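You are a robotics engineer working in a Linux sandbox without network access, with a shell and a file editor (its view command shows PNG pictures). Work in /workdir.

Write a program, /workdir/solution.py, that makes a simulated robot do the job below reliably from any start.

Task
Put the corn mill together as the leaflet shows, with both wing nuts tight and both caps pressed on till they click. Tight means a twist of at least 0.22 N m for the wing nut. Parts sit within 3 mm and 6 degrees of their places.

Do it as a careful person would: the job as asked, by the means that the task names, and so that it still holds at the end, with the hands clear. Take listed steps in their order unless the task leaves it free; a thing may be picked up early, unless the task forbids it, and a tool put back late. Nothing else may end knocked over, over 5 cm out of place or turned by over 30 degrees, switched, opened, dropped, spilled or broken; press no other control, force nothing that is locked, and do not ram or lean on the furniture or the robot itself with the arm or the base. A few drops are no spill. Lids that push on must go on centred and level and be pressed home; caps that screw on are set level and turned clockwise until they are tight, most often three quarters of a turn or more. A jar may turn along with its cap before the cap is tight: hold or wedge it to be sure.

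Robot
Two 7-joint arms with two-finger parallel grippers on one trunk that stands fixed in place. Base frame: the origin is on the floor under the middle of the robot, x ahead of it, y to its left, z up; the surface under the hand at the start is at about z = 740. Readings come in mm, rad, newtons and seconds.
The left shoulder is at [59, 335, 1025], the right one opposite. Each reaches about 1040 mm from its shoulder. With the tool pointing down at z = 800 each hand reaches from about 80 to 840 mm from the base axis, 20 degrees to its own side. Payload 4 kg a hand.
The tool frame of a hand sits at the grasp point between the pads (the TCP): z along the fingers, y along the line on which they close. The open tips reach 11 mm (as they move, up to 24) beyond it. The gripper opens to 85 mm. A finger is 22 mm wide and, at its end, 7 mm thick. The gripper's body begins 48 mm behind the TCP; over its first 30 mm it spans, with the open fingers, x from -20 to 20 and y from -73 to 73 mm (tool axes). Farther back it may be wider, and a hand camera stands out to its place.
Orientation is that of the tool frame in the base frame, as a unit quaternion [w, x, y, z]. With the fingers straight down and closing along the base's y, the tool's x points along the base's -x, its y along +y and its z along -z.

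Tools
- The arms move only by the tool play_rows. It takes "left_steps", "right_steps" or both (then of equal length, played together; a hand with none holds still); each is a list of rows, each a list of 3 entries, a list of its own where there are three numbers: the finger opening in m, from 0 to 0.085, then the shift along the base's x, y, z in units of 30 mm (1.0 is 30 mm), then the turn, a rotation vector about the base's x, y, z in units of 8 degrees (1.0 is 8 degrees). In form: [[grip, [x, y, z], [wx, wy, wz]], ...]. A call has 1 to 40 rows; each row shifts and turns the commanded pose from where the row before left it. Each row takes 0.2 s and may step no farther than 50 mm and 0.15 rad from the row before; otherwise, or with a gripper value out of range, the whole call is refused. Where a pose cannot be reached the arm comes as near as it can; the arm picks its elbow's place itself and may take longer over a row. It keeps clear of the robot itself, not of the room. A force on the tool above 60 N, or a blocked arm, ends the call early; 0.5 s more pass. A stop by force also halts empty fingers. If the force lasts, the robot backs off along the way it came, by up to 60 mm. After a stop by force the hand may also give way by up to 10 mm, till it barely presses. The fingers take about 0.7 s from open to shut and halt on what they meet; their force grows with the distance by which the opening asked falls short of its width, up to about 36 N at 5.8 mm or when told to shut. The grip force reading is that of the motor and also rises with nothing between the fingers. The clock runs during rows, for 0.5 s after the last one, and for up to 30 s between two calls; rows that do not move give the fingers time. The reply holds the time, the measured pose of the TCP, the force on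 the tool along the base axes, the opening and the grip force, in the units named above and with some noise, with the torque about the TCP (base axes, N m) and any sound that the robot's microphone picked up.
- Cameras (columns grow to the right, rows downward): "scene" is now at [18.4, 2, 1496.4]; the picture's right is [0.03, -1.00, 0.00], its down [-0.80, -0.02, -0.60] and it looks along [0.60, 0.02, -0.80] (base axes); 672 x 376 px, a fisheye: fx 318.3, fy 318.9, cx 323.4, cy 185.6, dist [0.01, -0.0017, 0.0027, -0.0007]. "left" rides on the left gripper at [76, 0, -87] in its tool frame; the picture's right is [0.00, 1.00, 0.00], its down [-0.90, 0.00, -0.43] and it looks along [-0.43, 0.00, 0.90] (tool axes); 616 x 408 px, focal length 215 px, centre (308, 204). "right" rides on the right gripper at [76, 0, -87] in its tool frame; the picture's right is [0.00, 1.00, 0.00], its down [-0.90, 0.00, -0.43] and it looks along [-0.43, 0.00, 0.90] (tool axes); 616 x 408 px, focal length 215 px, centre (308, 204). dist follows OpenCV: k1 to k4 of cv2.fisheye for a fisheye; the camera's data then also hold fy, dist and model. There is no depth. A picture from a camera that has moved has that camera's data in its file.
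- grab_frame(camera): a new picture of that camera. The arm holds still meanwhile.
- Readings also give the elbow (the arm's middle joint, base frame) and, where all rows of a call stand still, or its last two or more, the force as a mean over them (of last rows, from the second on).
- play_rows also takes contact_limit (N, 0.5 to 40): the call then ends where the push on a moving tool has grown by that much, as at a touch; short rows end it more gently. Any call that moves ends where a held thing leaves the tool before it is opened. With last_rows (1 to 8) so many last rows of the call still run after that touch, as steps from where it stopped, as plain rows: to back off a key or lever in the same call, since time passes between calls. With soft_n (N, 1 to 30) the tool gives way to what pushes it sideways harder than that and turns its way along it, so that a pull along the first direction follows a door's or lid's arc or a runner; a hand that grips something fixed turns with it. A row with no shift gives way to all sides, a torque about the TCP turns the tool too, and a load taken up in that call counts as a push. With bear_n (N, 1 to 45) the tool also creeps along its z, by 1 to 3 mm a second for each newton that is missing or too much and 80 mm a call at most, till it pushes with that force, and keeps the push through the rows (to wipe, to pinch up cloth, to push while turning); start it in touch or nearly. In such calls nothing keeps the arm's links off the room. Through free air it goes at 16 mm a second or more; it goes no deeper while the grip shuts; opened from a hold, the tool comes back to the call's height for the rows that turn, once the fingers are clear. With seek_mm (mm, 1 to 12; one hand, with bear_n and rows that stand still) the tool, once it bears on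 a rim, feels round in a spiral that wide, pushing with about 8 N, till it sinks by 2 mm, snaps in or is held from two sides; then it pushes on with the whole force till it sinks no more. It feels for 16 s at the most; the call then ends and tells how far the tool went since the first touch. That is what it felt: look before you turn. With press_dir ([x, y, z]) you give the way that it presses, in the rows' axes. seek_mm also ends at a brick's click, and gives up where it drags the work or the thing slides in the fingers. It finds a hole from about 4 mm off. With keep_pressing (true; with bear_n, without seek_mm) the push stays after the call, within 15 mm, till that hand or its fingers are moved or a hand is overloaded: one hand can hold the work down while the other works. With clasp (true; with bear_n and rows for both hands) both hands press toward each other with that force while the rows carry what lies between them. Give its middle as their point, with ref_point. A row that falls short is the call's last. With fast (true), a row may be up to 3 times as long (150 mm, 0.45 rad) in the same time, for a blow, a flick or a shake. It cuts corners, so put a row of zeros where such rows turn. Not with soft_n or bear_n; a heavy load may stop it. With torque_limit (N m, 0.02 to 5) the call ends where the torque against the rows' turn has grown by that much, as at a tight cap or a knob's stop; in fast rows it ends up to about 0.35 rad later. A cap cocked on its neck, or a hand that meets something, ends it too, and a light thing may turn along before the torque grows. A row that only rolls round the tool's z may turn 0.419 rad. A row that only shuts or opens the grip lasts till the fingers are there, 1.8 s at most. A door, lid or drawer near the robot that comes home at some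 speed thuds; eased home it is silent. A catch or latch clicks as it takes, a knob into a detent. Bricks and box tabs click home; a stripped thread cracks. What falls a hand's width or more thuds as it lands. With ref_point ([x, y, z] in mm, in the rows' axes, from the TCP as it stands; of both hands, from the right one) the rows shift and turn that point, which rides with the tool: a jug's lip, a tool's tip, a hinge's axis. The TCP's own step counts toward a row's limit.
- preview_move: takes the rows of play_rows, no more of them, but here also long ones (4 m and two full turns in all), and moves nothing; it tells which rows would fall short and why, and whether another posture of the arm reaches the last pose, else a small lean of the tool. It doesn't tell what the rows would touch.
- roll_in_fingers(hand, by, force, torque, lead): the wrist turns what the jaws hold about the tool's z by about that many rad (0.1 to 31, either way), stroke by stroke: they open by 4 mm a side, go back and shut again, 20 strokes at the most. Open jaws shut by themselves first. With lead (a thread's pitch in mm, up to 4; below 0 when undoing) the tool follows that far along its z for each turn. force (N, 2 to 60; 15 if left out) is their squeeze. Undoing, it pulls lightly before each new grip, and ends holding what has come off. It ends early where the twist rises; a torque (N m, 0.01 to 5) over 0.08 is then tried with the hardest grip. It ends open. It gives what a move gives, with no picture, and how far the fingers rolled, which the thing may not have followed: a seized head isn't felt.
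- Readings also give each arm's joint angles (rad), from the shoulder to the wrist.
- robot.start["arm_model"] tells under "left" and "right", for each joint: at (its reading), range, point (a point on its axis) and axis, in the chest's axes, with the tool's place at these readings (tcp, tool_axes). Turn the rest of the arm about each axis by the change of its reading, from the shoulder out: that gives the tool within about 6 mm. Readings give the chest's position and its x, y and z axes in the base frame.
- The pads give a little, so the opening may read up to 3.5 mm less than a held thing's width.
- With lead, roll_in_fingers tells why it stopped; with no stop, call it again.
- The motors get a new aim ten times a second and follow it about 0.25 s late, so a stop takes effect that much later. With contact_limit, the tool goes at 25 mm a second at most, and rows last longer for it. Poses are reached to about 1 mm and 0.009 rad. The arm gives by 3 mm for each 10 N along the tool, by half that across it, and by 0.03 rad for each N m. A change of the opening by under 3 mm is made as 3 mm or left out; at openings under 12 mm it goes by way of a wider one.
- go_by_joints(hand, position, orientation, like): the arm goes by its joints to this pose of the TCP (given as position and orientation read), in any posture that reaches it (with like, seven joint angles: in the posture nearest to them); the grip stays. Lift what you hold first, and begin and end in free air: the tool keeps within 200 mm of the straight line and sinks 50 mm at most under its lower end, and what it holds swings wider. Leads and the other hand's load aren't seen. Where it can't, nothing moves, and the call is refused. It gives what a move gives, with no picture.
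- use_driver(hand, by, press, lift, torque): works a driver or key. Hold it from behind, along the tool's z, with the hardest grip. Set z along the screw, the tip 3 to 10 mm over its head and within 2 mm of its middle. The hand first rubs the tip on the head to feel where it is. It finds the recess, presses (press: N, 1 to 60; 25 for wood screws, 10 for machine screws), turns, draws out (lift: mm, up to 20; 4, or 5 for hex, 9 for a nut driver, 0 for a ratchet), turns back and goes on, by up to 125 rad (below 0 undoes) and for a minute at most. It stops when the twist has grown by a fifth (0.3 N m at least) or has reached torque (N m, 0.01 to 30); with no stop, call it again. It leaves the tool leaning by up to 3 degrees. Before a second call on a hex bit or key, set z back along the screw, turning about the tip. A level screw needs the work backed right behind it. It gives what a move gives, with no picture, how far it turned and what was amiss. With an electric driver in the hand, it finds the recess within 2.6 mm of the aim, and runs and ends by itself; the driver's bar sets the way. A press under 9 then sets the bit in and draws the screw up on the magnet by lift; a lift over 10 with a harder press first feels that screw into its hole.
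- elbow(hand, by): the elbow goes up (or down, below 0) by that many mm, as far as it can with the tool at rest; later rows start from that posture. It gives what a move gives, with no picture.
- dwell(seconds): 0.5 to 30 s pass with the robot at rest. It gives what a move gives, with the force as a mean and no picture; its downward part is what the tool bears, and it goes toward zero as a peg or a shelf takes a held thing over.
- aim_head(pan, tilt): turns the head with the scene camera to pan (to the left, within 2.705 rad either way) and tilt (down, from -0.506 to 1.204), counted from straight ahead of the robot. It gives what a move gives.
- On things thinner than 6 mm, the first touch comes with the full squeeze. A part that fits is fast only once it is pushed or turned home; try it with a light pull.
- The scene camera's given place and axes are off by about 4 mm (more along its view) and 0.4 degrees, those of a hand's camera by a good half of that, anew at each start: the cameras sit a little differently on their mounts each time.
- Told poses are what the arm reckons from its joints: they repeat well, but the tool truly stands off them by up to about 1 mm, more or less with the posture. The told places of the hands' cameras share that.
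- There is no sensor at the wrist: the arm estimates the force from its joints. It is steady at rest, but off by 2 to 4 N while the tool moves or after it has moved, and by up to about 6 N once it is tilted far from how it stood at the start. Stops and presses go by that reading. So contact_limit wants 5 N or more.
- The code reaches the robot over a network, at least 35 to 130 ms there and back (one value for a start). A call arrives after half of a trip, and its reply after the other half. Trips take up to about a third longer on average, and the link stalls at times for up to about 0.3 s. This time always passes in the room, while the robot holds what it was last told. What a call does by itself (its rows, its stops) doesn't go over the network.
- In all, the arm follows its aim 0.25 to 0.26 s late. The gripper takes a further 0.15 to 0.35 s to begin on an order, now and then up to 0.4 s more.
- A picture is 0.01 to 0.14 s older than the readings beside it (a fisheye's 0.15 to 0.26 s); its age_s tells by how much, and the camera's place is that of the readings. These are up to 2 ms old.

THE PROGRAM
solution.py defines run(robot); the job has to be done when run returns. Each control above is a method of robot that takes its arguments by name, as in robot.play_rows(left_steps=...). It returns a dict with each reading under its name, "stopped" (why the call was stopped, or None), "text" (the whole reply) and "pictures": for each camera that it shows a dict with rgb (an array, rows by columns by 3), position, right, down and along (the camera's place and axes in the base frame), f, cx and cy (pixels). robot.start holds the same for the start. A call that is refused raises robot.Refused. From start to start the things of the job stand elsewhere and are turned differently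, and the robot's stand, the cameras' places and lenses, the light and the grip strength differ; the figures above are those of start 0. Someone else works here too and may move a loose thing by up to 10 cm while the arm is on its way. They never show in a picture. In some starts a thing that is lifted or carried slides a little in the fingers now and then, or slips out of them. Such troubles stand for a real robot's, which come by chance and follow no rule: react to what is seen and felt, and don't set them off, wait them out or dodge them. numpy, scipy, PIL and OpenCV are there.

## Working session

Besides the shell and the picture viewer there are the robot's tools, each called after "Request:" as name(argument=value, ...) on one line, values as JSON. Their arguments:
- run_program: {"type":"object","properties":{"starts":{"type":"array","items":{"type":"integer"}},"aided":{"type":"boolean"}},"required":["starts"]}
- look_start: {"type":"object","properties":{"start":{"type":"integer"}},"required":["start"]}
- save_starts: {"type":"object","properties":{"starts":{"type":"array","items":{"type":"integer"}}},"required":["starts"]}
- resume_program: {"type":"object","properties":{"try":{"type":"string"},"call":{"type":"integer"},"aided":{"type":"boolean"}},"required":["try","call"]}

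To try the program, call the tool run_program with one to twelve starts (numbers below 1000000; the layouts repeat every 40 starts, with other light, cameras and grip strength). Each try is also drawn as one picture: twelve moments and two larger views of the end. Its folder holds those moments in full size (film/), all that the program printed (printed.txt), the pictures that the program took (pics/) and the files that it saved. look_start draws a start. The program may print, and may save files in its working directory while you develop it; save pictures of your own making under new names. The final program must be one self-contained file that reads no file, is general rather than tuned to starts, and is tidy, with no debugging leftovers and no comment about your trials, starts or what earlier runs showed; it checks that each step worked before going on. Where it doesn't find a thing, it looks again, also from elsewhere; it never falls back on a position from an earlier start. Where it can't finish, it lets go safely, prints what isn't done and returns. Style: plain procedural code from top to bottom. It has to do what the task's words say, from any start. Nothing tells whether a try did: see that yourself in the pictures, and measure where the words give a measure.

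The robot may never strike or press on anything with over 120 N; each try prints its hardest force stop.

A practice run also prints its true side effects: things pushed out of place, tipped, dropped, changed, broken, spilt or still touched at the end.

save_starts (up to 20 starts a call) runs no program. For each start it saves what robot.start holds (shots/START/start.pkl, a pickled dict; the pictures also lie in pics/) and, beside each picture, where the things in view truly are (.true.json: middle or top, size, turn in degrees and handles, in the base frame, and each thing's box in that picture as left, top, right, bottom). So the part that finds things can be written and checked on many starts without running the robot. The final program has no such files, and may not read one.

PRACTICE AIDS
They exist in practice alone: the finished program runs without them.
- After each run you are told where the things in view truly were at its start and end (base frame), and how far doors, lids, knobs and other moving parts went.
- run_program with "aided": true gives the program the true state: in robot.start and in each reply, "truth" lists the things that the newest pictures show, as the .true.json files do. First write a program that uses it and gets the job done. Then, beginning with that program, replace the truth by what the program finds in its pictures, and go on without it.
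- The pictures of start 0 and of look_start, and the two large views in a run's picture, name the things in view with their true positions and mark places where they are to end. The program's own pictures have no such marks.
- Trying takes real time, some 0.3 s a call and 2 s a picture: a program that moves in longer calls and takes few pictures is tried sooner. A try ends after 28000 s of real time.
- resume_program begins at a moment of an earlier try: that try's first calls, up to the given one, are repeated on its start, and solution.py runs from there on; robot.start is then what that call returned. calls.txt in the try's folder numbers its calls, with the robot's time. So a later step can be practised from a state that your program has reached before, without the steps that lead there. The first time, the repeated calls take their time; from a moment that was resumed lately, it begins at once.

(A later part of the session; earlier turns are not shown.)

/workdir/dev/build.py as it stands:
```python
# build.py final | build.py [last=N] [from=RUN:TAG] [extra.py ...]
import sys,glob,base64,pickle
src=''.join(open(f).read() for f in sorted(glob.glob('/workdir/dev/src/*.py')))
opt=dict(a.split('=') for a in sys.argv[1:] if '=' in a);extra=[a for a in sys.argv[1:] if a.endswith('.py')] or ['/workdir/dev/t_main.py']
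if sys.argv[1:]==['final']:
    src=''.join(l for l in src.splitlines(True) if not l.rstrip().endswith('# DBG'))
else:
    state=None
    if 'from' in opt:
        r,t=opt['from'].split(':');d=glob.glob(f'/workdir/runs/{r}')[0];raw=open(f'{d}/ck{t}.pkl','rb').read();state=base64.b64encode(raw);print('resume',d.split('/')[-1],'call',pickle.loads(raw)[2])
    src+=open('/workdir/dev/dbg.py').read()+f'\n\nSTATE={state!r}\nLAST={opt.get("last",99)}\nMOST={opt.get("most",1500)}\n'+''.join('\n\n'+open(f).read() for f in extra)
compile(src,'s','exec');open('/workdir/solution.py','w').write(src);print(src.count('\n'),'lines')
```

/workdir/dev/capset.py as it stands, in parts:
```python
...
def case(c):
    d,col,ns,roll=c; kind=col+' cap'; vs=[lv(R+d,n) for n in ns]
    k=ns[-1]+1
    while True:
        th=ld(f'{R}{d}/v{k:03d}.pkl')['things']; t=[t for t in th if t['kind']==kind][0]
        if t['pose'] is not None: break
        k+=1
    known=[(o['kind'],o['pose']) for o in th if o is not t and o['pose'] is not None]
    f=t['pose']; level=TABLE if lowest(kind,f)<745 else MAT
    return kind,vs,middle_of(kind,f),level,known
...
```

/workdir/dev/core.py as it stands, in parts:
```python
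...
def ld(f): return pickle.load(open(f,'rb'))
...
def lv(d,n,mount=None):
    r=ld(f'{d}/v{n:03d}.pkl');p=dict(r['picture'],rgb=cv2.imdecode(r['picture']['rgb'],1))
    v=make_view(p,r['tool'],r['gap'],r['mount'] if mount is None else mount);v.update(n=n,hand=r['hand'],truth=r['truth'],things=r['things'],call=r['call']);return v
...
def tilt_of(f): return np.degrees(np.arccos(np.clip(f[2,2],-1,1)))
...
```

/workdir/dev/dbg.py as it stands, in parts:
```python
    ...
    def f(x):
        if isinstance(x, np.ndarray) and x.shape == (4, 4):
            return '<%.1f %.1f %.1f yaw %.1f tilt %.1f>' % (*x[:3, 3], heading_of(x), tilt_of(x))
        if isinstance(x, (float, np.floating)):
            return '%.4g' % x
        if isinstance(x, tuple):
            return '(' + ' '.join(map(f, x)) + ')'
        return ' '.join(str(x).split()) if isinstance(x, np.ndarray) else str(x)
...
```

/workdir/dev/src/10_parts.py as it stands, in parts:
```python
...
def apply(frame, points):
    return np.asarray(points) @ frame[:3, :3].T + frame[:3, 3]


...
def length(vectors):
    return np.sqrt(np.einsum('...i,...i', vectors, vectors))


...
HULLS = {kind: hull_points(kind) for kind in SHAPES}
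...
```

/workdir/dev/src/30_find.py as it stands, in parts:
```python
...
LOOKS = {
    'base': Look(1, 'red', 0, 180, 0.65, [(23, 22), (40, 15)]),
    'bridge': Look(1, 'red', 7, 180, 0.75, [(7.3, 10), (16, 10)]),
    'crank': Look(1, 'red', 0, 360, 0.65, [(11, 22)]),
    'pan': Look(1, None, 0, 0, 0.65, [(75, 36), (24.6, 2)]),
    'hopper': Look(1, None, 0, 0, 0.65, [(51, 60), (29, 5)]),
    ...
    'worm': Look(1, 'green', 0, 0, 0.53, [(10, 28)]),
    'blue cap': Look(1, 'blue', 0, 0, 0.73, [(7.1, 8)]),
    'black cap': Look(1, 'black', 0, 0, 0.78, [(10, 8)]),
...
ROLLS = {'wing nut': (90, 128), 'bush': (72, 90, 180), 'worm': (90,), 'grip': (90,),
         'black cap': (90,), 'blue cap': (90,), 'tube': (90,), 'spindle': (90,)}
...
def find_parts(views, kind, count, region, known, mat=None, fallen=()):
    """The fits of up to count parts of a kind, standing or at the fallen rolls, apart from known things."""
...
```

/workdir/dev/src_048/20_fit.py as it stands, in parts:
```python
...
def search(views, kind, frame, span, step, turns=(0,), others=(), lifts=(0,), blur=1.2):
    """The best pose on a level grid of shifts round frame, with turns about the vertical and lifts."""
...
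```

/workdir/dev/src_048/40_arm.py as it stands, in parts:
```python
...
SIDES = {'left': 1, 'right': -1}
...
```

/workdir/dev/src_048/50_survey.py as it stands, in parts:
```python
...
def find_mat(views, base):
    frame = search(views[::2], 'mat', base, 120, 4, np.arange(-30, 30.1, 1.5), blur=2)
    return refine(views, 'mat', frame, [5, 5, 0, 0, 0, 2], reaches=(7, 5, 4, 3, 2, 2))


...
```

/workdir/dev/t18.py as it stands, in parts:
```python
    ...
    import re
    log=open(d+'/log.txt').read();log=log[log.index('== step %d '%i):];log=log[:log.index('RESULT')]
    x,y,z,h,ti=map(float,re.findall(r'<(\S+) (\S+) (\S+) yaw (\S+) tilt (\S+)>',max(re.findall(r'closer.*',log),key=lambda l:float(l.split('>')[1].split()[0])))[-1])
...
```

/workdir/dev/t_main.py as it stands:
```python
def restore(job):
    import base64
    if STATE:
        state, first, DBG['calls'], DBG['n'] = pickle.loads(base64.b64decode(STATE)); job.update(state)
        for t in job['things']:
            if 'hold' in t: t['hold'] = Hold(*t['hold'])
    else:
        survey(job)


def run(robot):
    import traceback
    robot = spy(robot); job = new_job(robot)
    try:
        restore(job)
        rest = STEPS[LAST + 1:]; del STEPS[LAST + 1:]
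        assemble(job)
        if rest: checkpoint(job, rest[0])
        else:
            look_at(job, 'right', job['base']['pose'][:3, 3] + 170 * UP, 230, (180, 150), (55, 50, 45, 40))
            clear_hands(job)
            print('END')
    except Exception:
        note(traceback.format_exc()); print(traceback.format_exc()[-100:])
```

```bash
cd /workdir/dev; sed -i "s/Look(1, 'blue', 0, 0, 0.73,/Look(1, 'blue', 0, 0, 0.7,/" src/30_find.py; cat > a_.py <<'E'
from core import *
import re
from multiprocessing import Pool
def go(d):
    try:
        txt=open(d+'/log.txt').read()
        m=re.search(r'found blue cap ([\d.]+) <(\S+) (\S+) (\S+) yaw [-\d.]+( tilt ([\d.]+))?>',txt)
        vs=[];n=1
        while True:
            r=ld(f'{d}/v{n:03d}.pkl')
            if any(t['pose'] is not None for t in r['things'][1:]): break
            n+=1
        mounts={}
        for k in range(1,n+60):
            q=ld(f'{d}/v{k:03d}.pkl'); mounts[q['hand']]=q['mount']
        vs=[lv(d,k,mounts[ld(f'{d}/v{k:03d}.pkl')['hand']]) for k in range(1,n) if ld(f'{d}/v{k:03d}.pkl')['hand'] in SIDES]
        base=r['things'][0]['pose']; mat=find_mat(vs,base)
        known=[(t['kind'],t['pose']) for t in r['things'] if t['pose'] is not None and list(LOOKS).index(t['kind'])<list(LOOKS).index('blue cap')]
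        outline = apply(mat, HULLS['mat'])[:, :2]; region = (*(outline.min(0) - 90), *(outline.max(0) + 90))
        (s,f),=find_parts(vs,'blue cap',1,region,known,mat,ROLLS['blue cap'])
        return f"{d[-12:].replace('start','')} {m[1][:4]}>{s:.2f} t{float(m[6] or 0):.0f}>{tilt_of(f):.0f} d{length(f[:2,3]-[float(m[2]),float(m[3])]):.1f}"
    except Exception as e: return f'{d[-12:]} {e!r}'[:60]
ds=[d for d in sorted(glob.glob('/workdir/runs/0[34][58]*')) if os.path.exists(d+'/v001.pkl') and os.path.exists(d+'/log.txt')]
print(' | '.join(Pool(4).map(go,ds)))
E
time python3 a_.py
```

```text
/035_81 1.10>1.07 t0>0 d0.5 | /035_83 0.97>0.97 t180>180 d1.5 | /035_84 1.03>1.03 t0>0 d0.4 | /035_88 1.03>1.06 t0>0 d0.2 | /035_90 0.97>1.01 t0>0 d0.2 | /035_92 1.08>1.08 t0>0 d0.2 | /035_94 1.14>1.13 t0>0 d0.2 | /035_95 1.05>1.05 t0>0 d0.1 | /035_97 1.10>1.12 t0>0 d0.1 | /035_98 1.10>1.11 t0>0 d0.3 | 045_122 1.09>1.12 t0>0 d3.4 | 045_130 0.97>1.05 t0>0 d0.2 | 045_133 0.95>0.95 t0>0 d0.3 | 045_134 1.07>1.09 t0>0 d0.2 | 045_135 1.07>1.04 t0>0 d0.5 | 045_136 1.10>1.09 t0>0 d0.2 | /045_20 1.09>1.12 t0>0 d0.0 | /045_21 1.07>1.09 t0>0 d0.2 | /045_22 1.11>1.10 t0>0 d0.0 | /045_23 0.86>0.80 t0>89 d6.5 | /045_24 1.14>1.15 t0>0 d0.3 | /045_25 1.10>1.13 t0>0 d0.5 | 048_160 1.07>1.06 t0>0 d0.2 | 048_161 1.05>0.97 t0>0 d0.6 | 048_163 1.08>1.15 t180>179 d0.8 | 048_164 0.95>0.94 t0>0 d0.7 | 048_165 1.07>1.10 t0>0 d0.4 | 048_166 1.08>1.05 t0>0 d1.6 | 048_167 1.10>1.12 t0>0 d0.2 | 048_168 0.98>0.98 t0>0 d0.9 | 048_169 1.11>1.14 t0>0 d0.1 | 048_171 1.11>1.05 t0>0 d1.4 | 048_172 1.12>1.13 t0>0 d0.0 | 048_181 1.07>1.09 t0>0 d0.2
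real	2m2.065s
user	3m54.856s
sys	0m4.622s
```

```bash
cd /workdir/dev; python3 build.py final; cp ../solution.py /tmp/final.py; python3 lint.py; python3 build.py; cp -r src src_049; df -h /workdir | tail -1; du -sh /workdir/runs
```

```text
2713 lines
[]
lose_load UNDEFINED {'Trouble'}
look_round UNDEFINED {'Trouble'}
find_base UNDEFINED {'Trouble'}
look_over UNDEFINED {'Trouble'}
seek_again UNDEFINED {'Trouble'}
set_down UNDEFINED {'Trouble'}
rearrange UNDEFINED {'Trouble'}
easiest_spin UNDEFINED {'Trouble'}
bring_over UNDEFINED {'Trouble'}
slide_on UNDEFINED {'Trouble'}
leave_on_seat UNDEFINED {'Trouble'}
easiest_slant UNDEFINED {'Trouble'}
screw_down UNDEFINED {'Trouble'}
screw_down long 34
press_on UNDEFINED {'Trouble'}
snap_on UNDEFINED {'Trouble'}
level_crank UNDEFINED {'Trouble'}
fetch UNDEFINED {'Trouble'}
assemble UNDEFINED {'Trouble'}
clear_hands UNDEFINED {'Trouble'}
run UNDEFINED {'Trouble'}
2181 121 trials = [best_lean(views, shifted(frame, -slide * UP), HEIGHTS['spind
[] ['s\n\ndef pose(x=0.0, y=0.0, z=0.0, yaw=0.0, pitch=0.0):', 's\n\ndef rod(radius, z0, z1, x=0.0, top=None):', 'e\ndef body_points(kind):', 's\n\ndef packed(image):', 'd\n\ndef things_of(job, kind):']
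['        trial = turned(frame, turn * UP, middle_of(kind, frame))', '        edges = [visible_edges(view, kind, trial, others) for view in views]', '        scores = sum(edge_scores(view, shown, trial, shifts, blur) for view, shown in zip(views, edges))', '            best = (scores.max(), shifted(trial, shifts[scores.argmax()]))', '    costs = [min(strain(arm, trial), 50) + trial[2, 3] / 30', "             + max(0, 25 - clearance(cloud, trial, gap, job['loads'][hand])) ** 2 / 5 for trial in tools]", "    trials = [best_lean(views, shifted(frame, -slide * UP), HEIGHTS['spindle'] - 4, others, np.arange(-0.15, 0.15, 0.01))", "    return best_fit([(match(views, 'spindle', trial, others), trial) for trial in trials])[1]", "            print(f'Trying again: {trouble}.')", "        print(f'The hands are not clear: {trouble}.')", "        print('The mill is together, both wing nuts are tight and both caps have clicked.')", '        print(f"Stopped: {trouble}. Not done: {\', \'.join(step.kind for step in STEPS[job[\'done\']:])}.")']
2854 lines
/dev/vda        252G   16G   66G  19% /
14G	/workdir/runs
```

Request:
run_program(starts=[26,27,28,29,30,31,32,33,34,35,36,37])

```text
start 26: the program ran to its end; ended at 1705 s after 822 calls; force stops 0; side effects: none; picture: runs/049_start26/film.png
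truly, at the start (base frame, mm): corn mill base middle [550.0, 153.0, 832.0], turned -94.0 degrees; masa pan middle [606.0, 545.0, 768.0], turned 25.0 degrees; furrowed bed stone middle [613.0, 359.0, 769.0], turned -173.0 degrees; bronze bush middle [446.0, 245.0, 760.0], turned -94.0 degrees; bronze bush middle [443.0, 195.0, 760.0], turned -94.0 degrees; steel spindle middle [589.0, -20.0, 822.0], turned -94.0 degrees; runner stone middle [414.0, 540.0, 769.0], turned -101.0 degrees; feed worm middle [439.0, 140.0, 765.0], turned -94.0 degrees; corn hopper middle [414.0, 367.0, 780.0], turned 174.0 degrees; spacer tube middle [585.0, -80.0, 811.0], turned -94.0 degrees; spacer tube middle [582.0, -135.0, 811.0], turned -94.0 degrees; bridge bar middle [379.0, 144.0, 762.0], turned -94.0 degrees; washer middle [368.0, -35.0, 758.0], turned -94.0 degrees; washer middle [364.0, -85.0, 758.0], turned -94.0 degrees; crank arm middle [488.0, -61.0, 788.0], turned 87.0 degrees; wooden crank grip middle [531.0, -138.0, 772.0], turned -30.0 degrees
truly, at the end (base frame, mm): corn mill base middle [550.0, 153.0, 832.0], turned -94.0 degrees; masa pan middle [551.0, 153.0, 784.0], turned 22.0 degrees; furrowed bed stone middle [550.0, 153.0, 793.0], turned 175.0 degrees; runner stone middle [549.0, 153.0, 817.0], turned -3.0 degrees; feed worm middle [549.0, 154.0, 853.0], turned -92.0 degrees; corn hopper middle [549.0, 154.0, 852.0], turned 16.0 degrees; spacer tube middle [557.0, 251.0, 827.0], turned -107.0 degrees; spacer tube middle [544.0, 55.0, 827.0], turned -92.0 degrees; bridge bar middle [550.0, 153.0, 893.0], turned -94.0 degrees; crank arm middle [488.0, -61.0, 788.0], turned 87.0 degrees; wooden crank grip middle [399.0, 303.0, 772.0], turned 45.0 degrees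; black spindle cap middle [356.0, -258.0, 758.0], turned -104.0 degrees; blue grip cap middle [421.0, -233.0, 758.0], turned -178.0 degrees; cream drying board middle [490.0, 157.0, 753.0], turned -94.0 degrees; corn mill leaflet middle [796.0, 144.0, 873.0], turned -87.0 degrees
Trying again: no hand can bring the washer to its place.
Trying again: the washer slipped out of the fingers.
Trying again: no hand can bring the crank to its place.
Trying again: no hand can bring the crank to its place.
Trying again: no hand can bring the crank to its place.
Trying again: no hand can bring the crank to its place.
Trying again: no hand can bring the crank to its place.
ing the {thing['kind']} to its place")
<run_path>.Trouble: no hand can bring the crank to its place

start 27: the program ran to its end; ended at 1839 s after 847 calls; force stops 0; side effects: none; picture: runs/049_start27/film.png
truly, at the start (base frame, mm): corn mill base middle [526.0, 81.0, 832.0], turned -93.0 degrees; masa pan middle [602.0, 447.0, 768.0], turned 27.0 degrees; furrowed bed stone middle [573.0, 276.0, 769.0], turned -93.0 degrees; bronze bush middle [430.0, 258.0, 760.0], turned -150.0 degrees; bronze bush middle [433.0, 89.0, 760.0], turned 67.0 degrees; steel spindle middle [568.0, -91.0, 822.0], turned -93.0 degrees; runner stone middle [384.0, 442.0, 769.0], turned -9.0 degrees; feed worm middle [427.0, 211.0, 765.0], turned 72.0 degrees; corn hopper middle [336.0, 268.0, 780.0], turned 1.0 degrees; spacer tube middle [565.0, -151.0, 811.0], turned -93.0 degrees; spacer tube middle [562.0, -206.0, 811.0], turned -93.0 degrees; bridge bar middle [355.0, 69.0, 762.0], turned -93.0 degrees; washer middle [347.0, -111.0, 758.0], turned -93.0 degrees; washer middle [344.0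, -160.0, 758.0], turned -93.0 degrees; crank arm middle [480.0, -335.0, 788.0], turned 173.0 degrees; wooden crank grip middle [596.0, -328.0, 772.0], turned 91.0 degrees
truly, at the end (base frame, mm): corn mill base middle [526.0, 81.0, 832.0], turned -93.0 degrees; masa pan middle [527.0, 81.0, 784.0], turned 24.0 degrees; furrowed bed stone middle [526.0, 82.0, 793.0], turned -91.0 degrees; steel spindle middle [526.0, 81.0, 870.0], turned -92.0 degrees; runner stone middle [526.0, 82.0, 817.0], turned -92.0 degrees; feed worm middle [526.0, 82.0, 852.0], turned 73.0 degrees; corn hopper middle [526.0, 82.0, 852.0], turned -17.0 degrees; spacer tube middle [531.0, 180.0, 827.0], turned -90.0 degrees; spacer tube middle [521.0, -16.0, 827.0], turned -90.0 degrees; bridge bar middle [526.0, 82.0, 893.0], turned -93.0 degrees; crank arm middle [525.0, 61.0, 947.0], turned -92.0 degrees; wooden crank grip middle [523.0, -10.0, 950.0], turned 135.0 degrees; wing nut middle [521.0, -16.0, 909.0], turned 133.0 degrees; wing nut middle [531.0, 179.0, 909.0], turned -102.0 degrees; black spindle cap middle [526.0, 80.0, 941.0], turned 90.0 degrees; blue grip cap middle [523.0, -12.0, 981.0], turned -156.0 degrees
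Trying again: the blue cap does not click.
END

start 28: the program ran to its end; ended at 1465 s after 735 calls; force stops 0; side effects: none; picture: runs/049_start28/film.png
truly, at the start (base frame, mm): corn mill base middle [566.0, 101.0, 832.0], turned -78.0 degrees; masa pan middle [578.0, 502.0, 768.0], turned 160.0 degrees; furrowed bed stone middle [611.0, 320.0, 769.0], turned 50.0 degrees; bronze bush middle [449.0, 200.0, 760.0], turned -93.0 degrees; bronze bush middle [447.0, 150.0, 760.0], turned -93.0 degrees; steel spindle middle [597.0, -62.0, 822.0], turned -93.0 degrees; runner stone middle [379.0, 485.0, 769.0], turned 72.0 degrees; feed worm middle [444.0, 95.0, 765.0], turned -93.0 degrees; corn hopper middle [404.0, 305.0, 780.0], turned 178.0 degrees; spacer tube middle [594.0, -122.0, 811.0], turned -93.0 degrees; spacer tube middle [592.0, -177.0, 811.0], turned -93.0 degrees; bridge bar middle [385.0, 98.0, 762.0], turned -93.0 degrees; washer middle [376.0, -82.0, 758.0], turned -93.0 degrees; washer middle [374.0, -132.0, 758.0], turned -93.0 degrees; crank arm middle [513.0, -141.0, 788.0], turned -93.0 degrees; wooden crank grip middle [463.0, -266.0, 772.0], turned -75.0 degrees
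truly, at the end (base frame, mm): corn mill base middle [566.0, 101.0, 832.0], turned -78.0 degrees; masa pan middle [566.0, 101.0, 784.0], turned 160.0 degrees; furrowed bed stone middle [566.0, 102.0, 793.0], turned 105.0 degrees; bronze bush middle [566.0, 100.0, 896.0], turned -75.0 degrees; bronze bush middle [566.0, 102.0, 810.0], turned -91.0 degrees; runner stone middle [566.0, 102.0, 817.0], turned -75.0 degrees; feed worm middle [566.0, 102.0, 853.0], turned -99.0 degrees; corn hopper middle [565.0, 102.0, 852.0], turned 174.0 degrees; spacer tube middle [545.0, 198.0, 827.0], turned -96.0 degrees; spacer tube middle [586.0, 5.0, 827.0], turned -95.0 degrees; bridge bar middle [567.0, 101.0, 893.0], turned 102.0 degrees; crank arm middle [571.0, 83.0, 947.0], turned -76.0 degrees; wooden crank grip middle [588.0, 13.0, 952.0], turned -107.0 degrees; wing nut middle [587.0, 6.0, 909.0], turned -142.0 degrees; wing nut middle [545.0, 197.0, 909.0], turned 107.0 degrees; black spindle cap middle [567.0, 100.0, 941.0], turned 82.0 degrees
Trying again: the bridge slipped out of the fingers.
END

start 29: the program ran to its end; ended at 1397 s after 686 calls; force stops 0; side effects: none; picture: runs/049_start29/film.png
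truly, at the start (base frame, mm): corn mill base middle [580.0, 95.0, 832.0], turned -90.0 degrees; masa pan middle [628.0, 467.0, 768.0], turned 20.0 degrees; furrowed bed stone middle [618.0, 292.0, 769.0], turned -90.0 degrees; bronze bush middle [470.0, 180.0, 760.0], turned -90.0 degrees; bronze bush middle [470.0, 130.0, 760.0], turned -90.0 degrees; steel spindle middle [630.0, -75.0, 822.0], turned -90.0 degrees; runner stone middle [430.0, 497.0, 769.0], turned -69.0 degrees; feed worm middle [470.0, 75.0, 765.0], turned -90.0 degrees; corn hopper middle [460.0, 285.0, 780.0], turned -90.0 degrees; spacer tube middle [630.0, -135.0, 811.0], turned -90.0 degrees; spacer tube middle [630.0, -190.0, 811.0], turned -90.0 degrees; bridge bar middle [410.0, 75.0, 762.0], turned -90.0 degrees; washer middle [410.0, -105.0, 758.0], turned -90.0 degrees; washer middle [410.0, -155.0, 758.0], turned -90.0 degrees; crank arm middle [562.0, -303.0, 788.0], turned 92.0 degrees; wooden crank grip middle [692.0, -304.0, 762.0], turned 96.0 degrees
truly, at the end (base frame, mm): corn mill base middle [580.0, 95.0, 832.0], turned -90.0 degrees; masa pan middle [580.0, 96.0, 784.0], turned -26.0 degrees; furrowed bed stone middle [580.0, 95.0, 793.0], turned -87.0 degrees; bronze bush middle [580.0, 96.0, 810.0], turned -74.0 degrees; bronze bush middle [580.0, 94.0, 896.0], turned -59.0 degrees; runner stone middle [580.0, 96.0, 817.0], turned 0.0 degrees; feed worm middle [580.0, 95.0, 852.0], turned -83.0 degrees; corn hopper middle [580.0, 96.0, 852.0], turned -144.0 degrees; spacer tube middle [580.0, 193.0, 827.0], turned -90.0 degrees; spacer tube middle [579.0, -3.0, 827.0], turned -90.0 degrees; bridge bar middle [580.0, 95.0, 893.0], turned -90.0 degrees; crank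 arm middle [580.0, 76.0, 947.0], turned -90.0 degrees; wooden crank grip middle [580.0, 5.0, 952.0], turned 124.0 degrees; wing nut middle [580.0, 193.0, 909.0], turned 45.0 degrees; wing nut middle [580.0, -3.0, 909.0], turned -159.0 degrees; black spindle cap middle [580.0, 94.0, 940.0], turned -166.0 degrees
END

start 30: the program ran to its end; ended at 1366 s after 659 calls; force stops 0; side effects: none; picture: runs/049_start30/film.png
truly, at the start (base frame, mm): corn mill base middle [547.0, 76.0, 832.0], turned -86.0 degrees; masa pan middle [554.0, 435.0, 768.0], turned -81.0 degrees; furrowed bed stone middle [570.0, 276.0, 769.0], turned -86.0 degrees; bronze bush middle [431.0, 153.0, 760.0], turned -86.0 degrees; bronze bush middle [434.0, 103.0, 760.0], turned -86.0 degrees; steel spindle middle [609.0, -89.0, 822.0], turned -86.0 degrees; runner stone middle [344.0, 430.0, 769.0], turned -158.0 degrees; feed worm middle [438.0, 49.0, 765.0], turned -86.0 degrees; corn hopper middle [413.0, 257.0, 780.0], turned -86.0 degrees; spacer tube middle [613.0, -149.0, 811.0], turned -86.0 degrees; spacer tube middle [617.0, -204.0, 811.0], turned -86.0 degrees; bridge bar middle [379.0, 44.0, 762.0], turned -86.0 degrees; washer middle [391.0, -135.0, 758.0], turned -86.0 degrees; washer middle [395.0, -185.0, 758.0], turned -86.0 degrees; crank arm middle [535.0, -178.0, 788.0], turned -86.0 degrees; wooden crank grip middle [576.0, -320.0, 772.0], turned -37.0 degrees
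truly, at the end (base frame, mm): corn mill base middle [547.0, 77.0, 832.0], turned -86.0 degrees; masa pan middle [548.0, 77.0, 784.0], turned -66.0 degrees; furrowed bed stone middle [547.0, 77.0, 793.0], turned -83.0 degrees; bronze bush middle [546.0, 76.0, 896.0], turned -71.0 degrees; runner stone middle [547.0, 77.0, 817.0], turned 94.0 degrees; feed worm middle [546.0, 77.0, 852.0], turned -100.0 degrees; corn hopper middle [546.0, 77.0, 852.0], turned -104.0 degrees; spacer tube middle [553.0, -21.0, 827.0], turned -87.0 degrees; spacer tube middle [539.0, 175.0, 827.0], turned -132.0 degrees; bridge bar middle [547.0, 77.0, 893.0], turned -86.0 degrees; crank arm middle [548.0, 58.0, 947.0], turned -85.0 degrees; wooden crank grip middle [554.0, -13.0, 953.0], turned -37.0 degrees; wing nut middle [540.0, 174.0, 909.0], turned -151.0 degrees; wing nut middle [554.0, -21.0, 909.0], turned 36.0 degrees; black spindle cap middle [546.0, 76.0, 941.0], turned -157.0 degrees
END

start 31: the program ran to its end; ended at 1395 s after 679 calls; force stops 0; side effects: none; picture: runs/049_start31/film.png
truly, at the start (base frame, mm): corn mill base middle [500.0, 37.0, 832.0], turned -84.0 degrees; masa pan middle [493.0, 416.0, 768.0], turned -159.0 degrees; furrowed bed stone middle [517.0, 237.0, 769.0], turned -84.0 degrees; bronze bush middle [382.0, 110.0, 760.0], turned -84.0 degrees; bronze bush middle [387.0, 61.0, 760.0], turned -84.0 degrees; steel spindle middle [568.0, -126.0, 822.0], turned -84.0 degrees; runner stone middle [286.0, 340.0, 769.0], turned 117.0 degrees; feed worm middle [393.0, 6.0, 765.0], turned -84.0 degrees; corn hopper middle [361.0, 214.0, 780.0], turned -84.0 degrees; spacer tube middle [575.0, -186.0, 811.0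], turned -84.0 degrees; spacer tube middle [581.0, -241.0, 811.0], turned -84.0 degrees; bridge bar middle [333.0, -1.0, 762.0], turned -84.0 degrees; washer middle [353.0, -180.0, 758.0], turned -84.0 degrees; washer middle [358.0, -229.0, 758.0], turned -84.0 degrees; crank arm middle [478.0, -188.0, 788.0], turned -51.0 degrees; wooden crank grip middle [541.0, -345.0, 772.0], turned -14.0 degrees
truly, at the end (base frame, mm): corn mill base middle [501.0, 38.0, 832.0], turned -84.0 degrees; masa pan middle [501.0, 38.0, 784.0], turned -157.0 degrees; furrowed bed stone middle [501.0, 38.0, 793.0], turned -81.0 degrees; bronze bush middle [501.0, 38.0, 810.0], turned -68.0 degrees; bronze bush middle [501.0, 38.0, 896.0], turned -82.0 degrees; runner stone middle [500.0, 38.0, 817.0], turned -80.0 degrees; feed worm middle [500.0, 38.0, 852.0], turned 154.0 degrees; corn hopper middle [502.0, 38.0, 852.0], turned -132.0 degrees; spacer tube middle [491.0, 135.0, 827.0], turned -99.0 degrees; spacer tube middle [510.0, -60.0, 827.0], turned -83.0 degrees; bridge bar middle [501.0, 38.0, 893.0], turned -84.0 degrees; crank arm middle [503.0, 20.0, 948.0], turned -82.0 degrees; wooden crank grip middle [513.0, -52.0, 953.0], turned -13.0 degrees; wing nut middle [490.0, 135.0, 909.0], turned 120.0 degrees; wing nut middle [511.0, -60.0, 909.0], turned -119.0 degrees; black spindle cap middle [501.0, 38.0, 941.0], turned -94.0 degrees
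END

start 32: the program ran to its end; ended at 1965 s after 933 calls; force stops 0; side effects: none; picture: runs/049_start32/film.png
truly, at the start (base frame, mm): corn mill base middle [465.0, 128.0, 832.0], turned -86.0 degrees; masa pan middle [526.0, 513.0, 768.0], turned 172.0 degrees; furrowed bed stone middle [489.0, 327.0, 769.0], turned -86.0 degrees; bronze bush middle [349.0, 205.0, 760.0], turned -86.0 degrees; bronze bush middle [353.0, 155.0, 760.0], turned -86.0 degrees; steel spindle middle [527.0, -38.0, 822.0], turned -86.0 degrees; runner stone middle [344.0, 512.0, 769.0], turned 69.0 degrees; feed worm middle [357.0, 101.0, 765.0], turned -86.0 degrees; corn hopper middle [332.0, 309.0, 780.0], turned -86.0 degrees; spacer tube middle [531.0, -98.0, 811.0], turned -86.0 degrees; spacer tube middle [535.0, -153.0, 811.0], turned -86.0 degrees; bridge bar middle [297.0, 96.0, 762.0], turned -86.0 degrees; crank arm middle [453.0, -126.0, 788.0], turned -86.0 degrees; wooden crank grip middle [625.0, -265.0, 752.0], turned -86.0 degrees; wing nut middle [484.0, -280.0, 760.0], turned 95.0 degrees; wing nut middle [405.0, -202.0, 760.0], turned -21.0 degrees
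truly, at the end (base frame, mm): corn mill base middle [465.0, 128.0, 832.0], turned -86.0 degrees; masa pan middle [465.0, 129.0, 784.0], turned 112.0 degrees; furrowed bed stone middle [465.0, 128.0, 793.0], turned -84.0 degrees; bronze bush middle [465.0, 129.0, 810.0], turned -54.0 degrees; bronze bush middle [466.0, 128.0, 896.0], turned -81.0 degrees; runner stone middle [465.0, 129.0, 817.0], turned 99.0 degrees; feed worm middle [465.0, 129.0, 852.0], turned -68.0 degrees; corn hopper middle [466.0, 129.0, 852.0], turned -106.0 degrees; spacer tube middle [459.0, 226.0, 827.0], turned -62.0 degrees; spacer tube middle [472.0, 30.0, 827.0], turned -87.0 degrees; bridge bar middle [465.0, 128.0, 893.0], turned -86.0 degrees; crank arm middle [467.0, 110.0, 947.0], turned -83.0 degrees; wooden crank grip middle [475.0, 38.0, 953.0], turned 47.0 degrees; wing nut middle [459.0, 226.0, 909.0], turned 65.0 degrees; wing nut middle [472.0, 30.0, 909.0], turned -36.0 degrees; black spindle cap middle [465.0, 129.0, 940.0], turned -70.0 degrees
Trying again: the spindle does not go down.
Trying again: the spindle slipped out of the fingers.
END

start 33: the program ran to its end; ended at 1608 s after 787 calls; force stops 0; side effects: none; picture: runs/049_start33/film.png
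truly, at the start (base frame, mm): corn mill base middle [471.0, 159.0, 832.0], turned -88.0 degrees; masa pan middle [529.0, 575.0, 768.0], turned -95.0 degrees; furrowed bed stone middle [505.0, 382.0, 769.0], turned -96.0 degrees; bronze bush middle [426.0, 315.0, 760.0], turned 7.0 degrees; bronze bush middle [351.0, 199.0, 760.0], turned -102.0 degrees; steel spindle middle [527.0, -10.0, 822.0], turned -88.0 degrees; runner stone middle [346.0, 550.0, 769.0], turned 41.0 degrees; feed worm middle [362.0, 135.0, 765.0], turned -88.0 degrees; corn hopper middle [344.0, 344.0, 780.0], turned -88.0 degrees; spacer tube middle [529.0, -70.0, 811.0], turned -88.0 degrees; spacer tube middle [531.0, -125.0, 811.0], turned -88.0 degrees; bridge bar middle [302.0, 133.0, 762.0], turned -88.0 degrees; washer middle [308.0, -47.0, 758.0], turned -88.0 degrees; washer middle [310.0, -97.0, 758.0], turned -88.0 degrees; crank arm middle [450.0, -95.0, 788.0], turned -88.0 degrees; wooden crank grip middle [575.0, -126.0, 772.0], turned -107.0 degrees
truly, at the end (base frame, mm): corn mill base middle [471.0, 159.0, 832.0], turned -88.0 degrees; masa pan middle [472.0, 159.0, 784.0], turned -131.0 degrees; furrowed bed stone middle [471.0, 159.0, 793.0], turned -85.0 degrees; runner stone middle [470.0, 159.0, 817.0], turned 2.0 degrees; feed worm middle [471.0, 159.0, 853.0], turned -85.0 degrees; corn hopper middle [470.0, 159.0, 852.0], turned -86.0 degrees; spacer tube middle [474.0, 61.0, 827.0], turned -86.0 degrees; spacer tube middle [468.0, 257.0, 827.0], turned -101.0 degrees; bridge bar middle [470.0, 158.0, 893.0], turned -88.0 degrees; crank arm middle [472.0, 140.0, 947.0], turned -88.0 degrees; wooden crank grip middle [474.0, 68.0, 953.0], turned -110.0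 degrees; wing nut middle [467.0, 257.0, 909.0], turned 111.0 degrees; wing nut middle [474.0, 61.0, 909.0], turned -126.0 degrees; black spindle cap middle [471.0, 158.0, 941.0], turned -157.0 degrees; blue grip cap middle [474.0, 68.0, 984.0], turned -3.0 degrees
END

start 34: the program ran to its end; ended at 1352 s after 690 calls; force stops 0; side effects: none; picture: runs/049_start34/film.png
truly, at the start (base frame, mm): corn mill base middle [468.0, 55.0, 832.0], turned -90.0 degrees; masa pan middle [494.0, 427.0, 768.0], turned 162.0 degrees; furrowed bed stone middle [506.0, 252.0, 769.0], turned -90.0 degrees; bronze bush middle [355.0, 168.0, 760.0], turned 95.0 degrees; bronze bush middle [358.0, 90.0, 760.0], turned -90.0 degrees; steel spindle middle [518.0, -115.0, 822.0], turned -90.0 degrees; runner stone middle [271.0, 453.0, 769.0], turned -71.0 degrees; feed worm middle [358.0, 35.0, 765.0], turned -90.0 degrees; corn hopper middle [348.0, 245.0, 780.0], turned -90.0 degrees; spacer tube middle [518.0, -175.0, 811.0], turned -90.0 degrees; spacer tube middle [519.0, -230.0, 811.0], turned -90.0 degrees; bridge bar middle [298.0, 35.0, 762.0], turned -90.0 degrees; washer middle [298.0, -145.0, 758.0], turned -90.0 degrees; washer middle [298.0, -195.0, 758.0], turned -90.0 degrees; crank arm middle [430.0, -351.0, 788.0], turned 84.0 degrees; wooden crank grip middle [597.0, -235.0, 752.0], turned 91.0 degrees
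truly, at the end (base frame, mm): corn mill base middle [468.0, 55.0, 832.0], turned -90.0 degrees; masa pan middle [468.0, 56.0, 784.0], turned 132.0 degrees; furrowed bed stone middle [468.0, 55.0, 793.0], turned -89.0 degrees; bronze bush middle [469.0, 55.0, 896.0], turned 95.0 degrees; bronze bush middle [468.0, 56.0, 810.0], turned -119.0 degrees; runner stone middle [468.0, 56.0, 817.0], turned 95.0 degrees; feed worm middle [468.0, 56.0, 852.0], turned -71.0 degrees; corn hopper middle [469.0, 56.0, 852.0], turned -97.0 degrees; spacer tube middle [468.0, 154.0, 827.0], turned -107.0 degrees; spacer tube middle [468.0, -43.0, 827.0], turned -90.0 degrees; bridge bar middle [469.0, 55.0, 893.0], turned -90.0 degrees; crank arm middle [469.0, 37.0, 947.0], turned -88.0 degrees; wooden crank grip middle [471.0, -34.0, 953.0], turned 73.0 degrees; wing nut middle [468.0, 153.0, 909.0], turned -65.0 degrees; wing nut middle [468.0, -43.0, 909.0], turned 145.0 degrees; black spindle cap middle [468.0, 55.0, 941.0], turned -55.0 degrees
END

start 35: the program ran to its end; ended at 1392 s after 724 calls; force stops 0; side effects: none; picture: runs/049_start35/film.png
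truly, at the start (base frame, mm): corn mill base middle [522.0, 164.0, 832.0], turned -84.0 degrees; masa pan middle [506.0, 566.0, 768.0], turned 175.0 degrees; furrowed bed stone middle [539.0, 364.0, 769.0], turned -84.0 degrees; bronze bush middle [411.0, 255.0, 760.0], turned 161.0 degrees; bronze bush middle [409.0, 187.0, 760.0], turned -84.0 degrees; steel spindle middle [590.0, 0.0, 822.0], turned -84.0 degrees; runner stone middle [319.0, 518.0, 769.0], turned 101.0 degrees; feed worm middle [415.0, 133.0, 765.0], turned -84.0 degrees; corn hopper middle [383.0, 340.0, 780.0], turned -84.0 degrees; spacer tube middle [596.0, -59.0, 811.0], turned -84.0 degrees; spacer tube middle [602.0, -114.0, 811.0], turned -84.0 degrees; bridge bar middle [355.0, 126.0, 762.0], turned -84.0 degrees; washer middle [374.0, -53.0, 758.0], turned -84.0 degrees; washer middle [379.0, -102.0, 758.0], turned -84.0 degrees; crank arm middle [566.0, -276.0, 788.0], turned -126.0 degrees; wooden crank grip middle [497.0, -148.0, 772.0], turned 180.0 degrees
truly, at the end (base frame, mm): corn mill base middle [522.0, 164.0, 832.0], turned -84.0 degrees; masa pan middle [522.0, 164.0, 784.0], turned 172.0 degrees; furrowed bed stone middle [522.0, 164.0, 793.0], turned -81.0 degrees; bronze bush middle [522.0, 165.0, 896.0], turned -53.0 degrees; runner stone middle [522.0, 165.0, 817.0], turned -173.0 degrees; feed worm middle [522.0, 165.0, 852.0], turned -68.0 degrees; corn hopper middle [522.0, 165.0, 852.0], turned -85.0 degrees; spacer tube middle [511.0, 262.0, 827.0], turned -98.0 degrees; spacer tube middle [532.0, 67.0, 827.0], turned -83.0 degrees; bridge bar middle [521.0, 165.0, 893.0], turned -84.0 degrees; crank arm middle [524.0, 147.0, 948.0], turned -83.0 degrees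; wooden crank grip middle [531.0, 76.0, 953.0], turned -173.0 degrees; wing nut middle [532.0, 67.0, 909.0], turned 29.0 degrees; wing nut middle [512.0, 262.0, 909.0], turned -157.0 degrees; black spindle cap middle [522.0, 165.0, 941.0], turned -141.0 degrees; blue grip cap middle [532.0, 76.0, 984.0], turned -109.0 degrees
END

start 36: the program ran to its end; ended at 1557 s after 737 calls; force stops 0; side effects: none; picture: runs/049_start36/film.png
truly, at the start (base frame, mm): corn mill base middle [614.0, 72.0, 832.0], turned -88.0 degrees; masa pan middle [621.0, 459.0, 768.0], turned -138.0 degrees; furrowed bed stone middle [618.0, 282.0, 769.0], turned -92.0 degrees; bronze bush middle [517.0, 166.0, 760.0], turned -37.0 degrees; bronze bush middle [503.0, 104.0, 760.0], turned -88.0 degrees; steel spindle middle [669.0, -96.0, 822.0], turned -88.0 degrees; runner stone middle [415.0, 417.0, 769.0], turned 178.0 degrees; feed worm middle [504.0, 49.0, 765.0], turned -88.0 degrees; corn hopper middle [488.0, 258.0, 780.0], turned -88.0 degrees; spacer tube middle [671.0, -156.0, 811.0], turned -88.0 degrees; spacer tube middle [672.0, -211.0, 811.0], turned -88.0 degrees; bridge bar middle [444.0, 47.0, 762.0], turned -88.0 degrees; washer middle [450.0, -133.0, 758.0], turned -88.0 degrees; washer middle [451.0, -183.0, 758.0], turned -88.0 degrees; crank arm middle [591.0, -182.0, 788.0], turned -88.0 degrees; wooden crank grip middle [638.0, -306.0, 772.0], turned 15.0 degrees
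truly, at the end (base frame, mm): corn mill base middle [614.0, 72.0, 832.0], turned -88.0 degrees; masa pan middle [614.0, 73.0, 784.0], turned -135.0 degrees; furrowed bed stone middle [614.0, 72.0, 793.0], turned -91.0 degrees; bronze bush middle [614.0, 72.0, 896.0], turned -74.0 degrees; runner stone middle [614.0, 73.0, 817.0], turned 92.0 degrees; feed worm middle [614.0, 73.0, 853.0], turned -86.0 degrees; corn hopper middle [614.0, 72.0, 852.0], turned -84.0 degrees; spacer tube middle [611.0, 171.0, 827.0], turned -87.0 degrees; spacer tube middle [617.0, -26.0, 827.0], turned -87.0 degrees; bridge bar middle [613.0, 73.0, 893.0], turned -88.0 degrees; crank arm middle [614.0, 54.0, 947.0], turned -88.0 degrees; wooden crank grip middle [617.0, -18.0, 953.0], turned 17.0 degrees; wing nut middle [611.0, 170.0, 909.0], turned -162.0 degrees; wing nut middle [617.0, -26.0, 909.0], turned -105.0 degrees; black spindle cap middle [614.0, 72.0, 941.0], turned 76.0 degrees; blue grip cap middle [617.0, -18.0, 984.0], turned 55.0 degrees
Trying again: the bridge slipped out of the fingers.
END

start 37: the program ran to its end; ended at 1366 s after 691 calls; force stops 0; side effects: none; picture: runs/049_start37/film.png
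truly, at the start (base frame, mm): corn mill base middle [586.0, 141.0, 832.0], turned -92.0 degrees; masa pan middle [629.0, 514.0, 768.0], turned -166.0 degrees; furrowed bed stone middle [632.0, 336.0, 769.0], turned -92.0 degrees; bronze bush middle [479.0, 231.0, 760.0], turned -92.0 degrees; bronze bush middle [477.0, 181.0, 760.0], turned -92.0 degrees; steel spindle middle [629.0, -31.0, 822.0], turned -92.0 degrees; runner stone middle [433.0, 528.0, 769.0], turned 103.0 degrees; feed worm middle [491.0, 106.0, 765.0], turned 54.0 degrees; corn hopper middle [474.0, 336.0, 780.0], turned -92.0 degrees; spacer tube middle [626.0, -91.0, 811.0], turned -92.0 degrees; spacer tube middle [624.0, -146.0, 811.0], turned -92.0 degrees; bridge bar middle [415.0, 128.0, 762.0], turned -92.0 degrees; washer middle [408.0, -52.0, 758.0], turned -92.0 degrees; washer middle [405.0, -102.0, 758.0], turned -92.0 degrees; crank arm middle [388.0, -287.0, 788.0], turned -162.0 degrees; wooden crank grip middle [656.0, -200.0, 772.0], turned -132.0 degrees
truly, at the end (base frame, mm): corn mill base middle [586.0, 141.0, 832.0], turned -92.0 degrees; masa pan middle [586.0, 141.0, 784.0], turned 175.0 degrees; furrowed bed stone middle [586.0, 141.0, 793.0], turned -89.0 degrees; bronze bush middle [586.0, 142.0, 810.0], turned -74.0 degrees; bronze bush middle [586.0, 142.0, 896.0], turned -77.0 degrees; runner stone middle [586.0, 142.0, 817.0], turned 178.0 degrees; feed worm middle [586.0, 142.0, 852.0], turned 69.0 degrees; corn hopper middle [586.0, 141.0, 852.0], turned -95.0 degrees; spacer tube middle [590.0, 240.0, 827.0], turned -80.0 degrees; spacer tube middle [582.0, 43.0, 827.0], turned -95.0 degrees; bridge bar middle [586.0, 142.0, 893.0], turned -92.0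 degrees; crank arm middle [585.0, 124.0, 948.0], turned -92.0 degrees; wooden crank grip middle [583.0, 52.0, 954.0], turned -128.0 degrees; wing nut middle [582.0, 43.0, 909.0], turned 170.0 degrees; wing nut middle [590.0, 239.0, 909.0], turned 54.0 degrees; black spindle cap middle [585.0, 142.0, 940.0], turned -144.0 degrees
END
```

```bash
cd /workdir/dev; X='sight\|plan [a-z ]*inf' W=150 ./sl 049_start26 '== step 15' 40; echo ------; X='plan \|sight\|    #.*| $' W=150 ./sl 049_start27 '== step 16' 100 | grep -v "load \|home "; grep "measured crank" ../runs/049_start27/log.txt | tail -8 | cut -c1-120
```

```text
== step 15 crank call 694 t 1370
   plan grip 2.316 (right 24 146.3 -10 0 44) <398.2 303.6 750.0 yaw 75.0>
    #701 1381 r cont=9 [ 530.6 -138. 795.5] yaw 146.7 F [ 1.1 -0.5 -0.6] Tz -0.05 gap 44.1 | 
   gripped grip 187 23.9 moved [ 0.13 -0.62 -0. ] held [-7.8 0.2 44.83] 0.29
   load 188 slide 0 gain 0 
    #707 1393 r cont=9 [398.1 304.1 795.7] yaw -138.3 F [ 1.5 -0.6 1.9] Tz 0.11 gap 23.9 | 
   shove crank -4.597 left <549.8 -41.9 777.7 yaw -60.0 tilt 180.0> [-0.87 -0.5 -0. ]
    #712 1413 l cont=9 [549.9 -41.8 777. ] yaw 120.0 F [-0.2 2. -0.2] Tz -0.2 gap 0 | 
    #713 1415 l cont=12 [514.6 -62.1 778. ] yaw 120.0 F [ 1.6 1.5 -1.1] Tz -0.22 gap 0 | 
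TROUBLE no hand can bring the crank to its place 189
== step 15 crank call 715 t 1416
   seek crank [486.15 -78.66 750. ] [190, 191, 192] (1.043 <486.3 -78.7 750.0 yaw 86.8>)
      closer [193, 194, 195] 1.036 <486.2 -78.6 750.0 yaw 86.6> 1.036 <486.2 -78.6 750.0 yaw 86.6>
   shove crank -4.578 left <549.8 -41.9 777.7 yaw -60.0 tilt 180.0> [-0.87 -0.5 -0. ]
    #733 1470 l cont=9 [550.1 -41.5 777.2] yaw 120.2 F [1.2 1.2 0.9] Tz -0.17 gap 0 | 
    #734 1472 l cont=12 [515.5 -62.1 778.1] yaw 120.0 F [ 0.4 2.2 -0.6] Tz -0.2 gap 0 | 
TROUBLE no hand can bring the crank to its place 196
== step 15 crank call 736 t 1473
   seek crank [486.22 -78.65 750. ] [197, 198, 199] (1.02 <486.2 -78.7 750.0 yaw 86.7>)
      closer [200, 201, 202] 1.017 <486.1 -78.7 750.0 yaw 86.6> 1.017 <486.1 -78.7 750.0 yaw 86.6>
   shove crank -4.598 left <549.8 -42.0 777.7 yaw -60.0 tilt 180.0> [-0.87 -0.5 -0. ]
    #755 1528 l cont=9 [550.4 -41.7 777.5] yaw 120.1 F [0.5 3. 0.7] Tz -0.15 gap 0 | 
    #756 1530 l cont=12 [515.1 -61.9 777.9] yaw 120.1 F [ 1.5 2.2 -0.6] Tz -0.36 gap 0 | 
TROUBLE no hand can bring the crank to its place 203
== step 15 crank call 758 t 1532
   seek crank [486.14 -78.74 750. ] [204, 205, 206] (1.023 <486.0 -78.5 750.0 yaw 86.7>)
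      closer [207, 208, 209] 1.025 <486.2 -78.7 750.0 yaw 86.7> 1.025 <486.2 -78.7 750.0 yaw 86.7>
   shove crank -4.56 left <549.8 -42.0 777.7 yaw -60.0 tilt 180.0> [-0.87 -0.5 -0. ]
    #776 1585 l cont=9 [549.9 -41.3 777.1] yaw 120.0 F [0.7 1.5 0.5] Tz -0.1 gap 0 | 
    #777 1588 l cont=12 [514.8 -61.4 777.7] yaw 119.9 F [1. 2.5 0. ] Tz -0.21 gap 0 | 
TROUBLE no hand can bring the crank to its place 210
== step 15 crank call 779 t 1589
   seek crank [486.2 -78.73 750. ] [211, 212, 213] (1.032 <486.2 -78.6 750.0 yaw 86.7>)
      closer [214, 215, 216] 1.033 <486.2 -78.8 750.0 yaw 86.6> 1.033 <486.2 -78.8 750.0 yaw 86.6>
   shove crank -4.547 left <549.9 -42.1 777.7 yaw -60.0 tilt 180.0> [-0.87 -0.5 -0. ]
    #798 1644 l cont=9 [550.2 -42.2 777.7] yaw 120.0 F [-0.1 1.1 0. ] Tz -0.29 gap 0 | 
    #799 1647 l cont=12 [515.6 -61.8 777.4] yaw 120.0 F [-0.1 2.2 0.4] Tz -0.29 gap 0 | 
TROUBLE no hand can bring the crank to its place 217
== step 15 crank call 801 t 1648
   seek crank [486.23 -78.85 750. ] [218, 219, 220] (1.016 <486.0 -78.5 750.0 yaw 86.7>)
------
== step 16 black cap call 713 t 1579
   gripped black cap 204 20.8 moved [ 0.48 -0.35 -0. ] held [ 0.32 0.22 26.8 ] 0.36
== step 16h black cap call 723 t 1599
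   lower 182 -> 183.3 [0.9 0.4]
   pressed 10 [0.7 0.86 1.32]
   pressed 15 [1.1 1.16 1.22]
    #738 1622 r bear=20 [527.8 83. 972.6] yaw 179.5 F [ 0.1 1.2 20. ] Tz 0.13 gap 0 | heard: snap
   pressed 20 [ 1.2 0.96 -0.08]
== step 17 grip call 740 t 1626
   gripped grip 212 24.1 moved [-0.4 -0.35 -0. ] held [ 0.59 0.42 43.2 ] 0.41
== step 17h grip call 757 t 1665
    #763 1674 r cont=9 [ 521.6 -5.2 1016.6] yaw 99.3 F [2.2 0.7 1.9] Tz 0.02 gap 24.1 | STOP9 force
   lower 182 -> 223.4 [-0.03 -0.23]
    #764 1680 r cont=9 [522.3 -6.4 973.2] yaw 99.2 F [-0.5 1. 2.6] Tz 0 gap 24.1 | STOP26 force
   lower 182 -> 180 [ 0.62 -1.06]
== step 18 blue cap call 769 t 1684
   gripped blue cap 221 14.9 moved [ 0.09 1.08 -0. ] held [-6.4 0.65 27.91] 0.2
== step 18h blue cap call 787 t 1724
    #793 1734 r cont=9 [ 524.1 -10.2 1003.5] yaw 103.7 F [-0.5 0.4 3.2] Tz -0.1 gap 14.9 | STOP18 force
   lower 226 -> 224.9 [ 0.88 -1.7 ]
    #801 1743 r cont=8 [ 522.9 -7.5 1014.2] yaw 125.5 F [0.3 1. 3. ] Tz -0.03 gap 0 | STOP9 force
    #802 1745 r bear=10 [ 523.6 -8.9 1011.5] yaw 125.3 F [-0.3 -2.3 9. ] Tz 0.04 gap 0 | heard: pop
   pressed 10 [ 0.82 -1.57 -4.4 ]
    #803 1747 r bear=15 [ 524.2 -9.3 1009.6] yaw 125.2 F [ 0.4 -4.1 14. ] Tz -0.03 gap 0 | heard: snap
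   pressed 15 [ 1.42 -1.97 -6.3 ]
    #808 1758 r cont=8 [527.5 82.4 972.9] yaw 131.7 F [1.1 2.5 2.5] Tz 0.01 gap 0 | STOP10 force
   pressed 10 [0.73 0.4 0.12]
   pressed 15 [ 1.63 1.3 -0.18]
   pressed 20 [ 1.53 1.8 -0.38]
   pressed 25 [ 2.13 2. -0.38]
TROUBLE the blue cap does not click 226
== step 18 blue cap call 815 t 1769
   last part [227, 228, 229] 0.7244 <522.2 -11.3 967.9 yaw -92.5 tilt 0.5>
   pressed 10 [ 0.62 -1.77 -5.2 ]
   pressed 15 [ 1.62 -1.57 -6.5 ]
    #828 1796 r bear=20 [ 524.2 -9.2 1008.2] yaw 125.0 F [ 2.2 -3.8 19.9] Tz 0.02 gap 0 | heard: snap
   pressed 20 [ 1.42 -1.87 -7.7 ]
    #833 1806 r cont=8 [527.4 82.9 973.1] yaw 131.6 F [-0.9 0.7 3.8] Tz 0.18 gap 0 | STOP9 force
   pressed 10 [0.43 1. 0.22]
   pressed 15 [1.43 0.6 0.12]
   pressed 20 [ 1.53 1.5 -0.18]
   pressed 25 [ 1.63 1.8 -0.28]
   swing -0.3874
   measured crank 201 [-0.18 0.41 0.64] <0.0 -0.0 160.1 yaw -0.5 tilt 0.3> 0.65
   measured crank 209 [0.37 1.87 1.33] <-0.8 0.1 160.2 yaw -0.4 tilt 0.8> 0.62
   measured crank 214 [0.03 0.25 0.19] <-0.9 0.1 160.2 yaw -0.2 tilt 1.0> 0.58
   measured crank 216 [ 0.59 -0.15 0.25] <-0.4 0.0 160.0 yaw 0.3 tilt 1.2> 0.34
   measured crank 218 [-0.35 0.25 1.15] <0.4 -0.1 160.4 yaw 0.2 tilt 0.5> 0.51
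   measured crank 223 [ 0.49 0.32 -0.05] <-0.0 0.1 160.5 yaw 0.0 tilt 0.6> 0.29
   measured crank 225 [ 0.61 -0.04 -0.08] <-0.1 0.3 160.5 yaw 0.3 tilt 0.5> 0.33
   measured crank 231 [-0.32 -1.74 -1.17] <0.8 -0.0 160.5 yaw 0.4 tilt 0.8> 0.44
```

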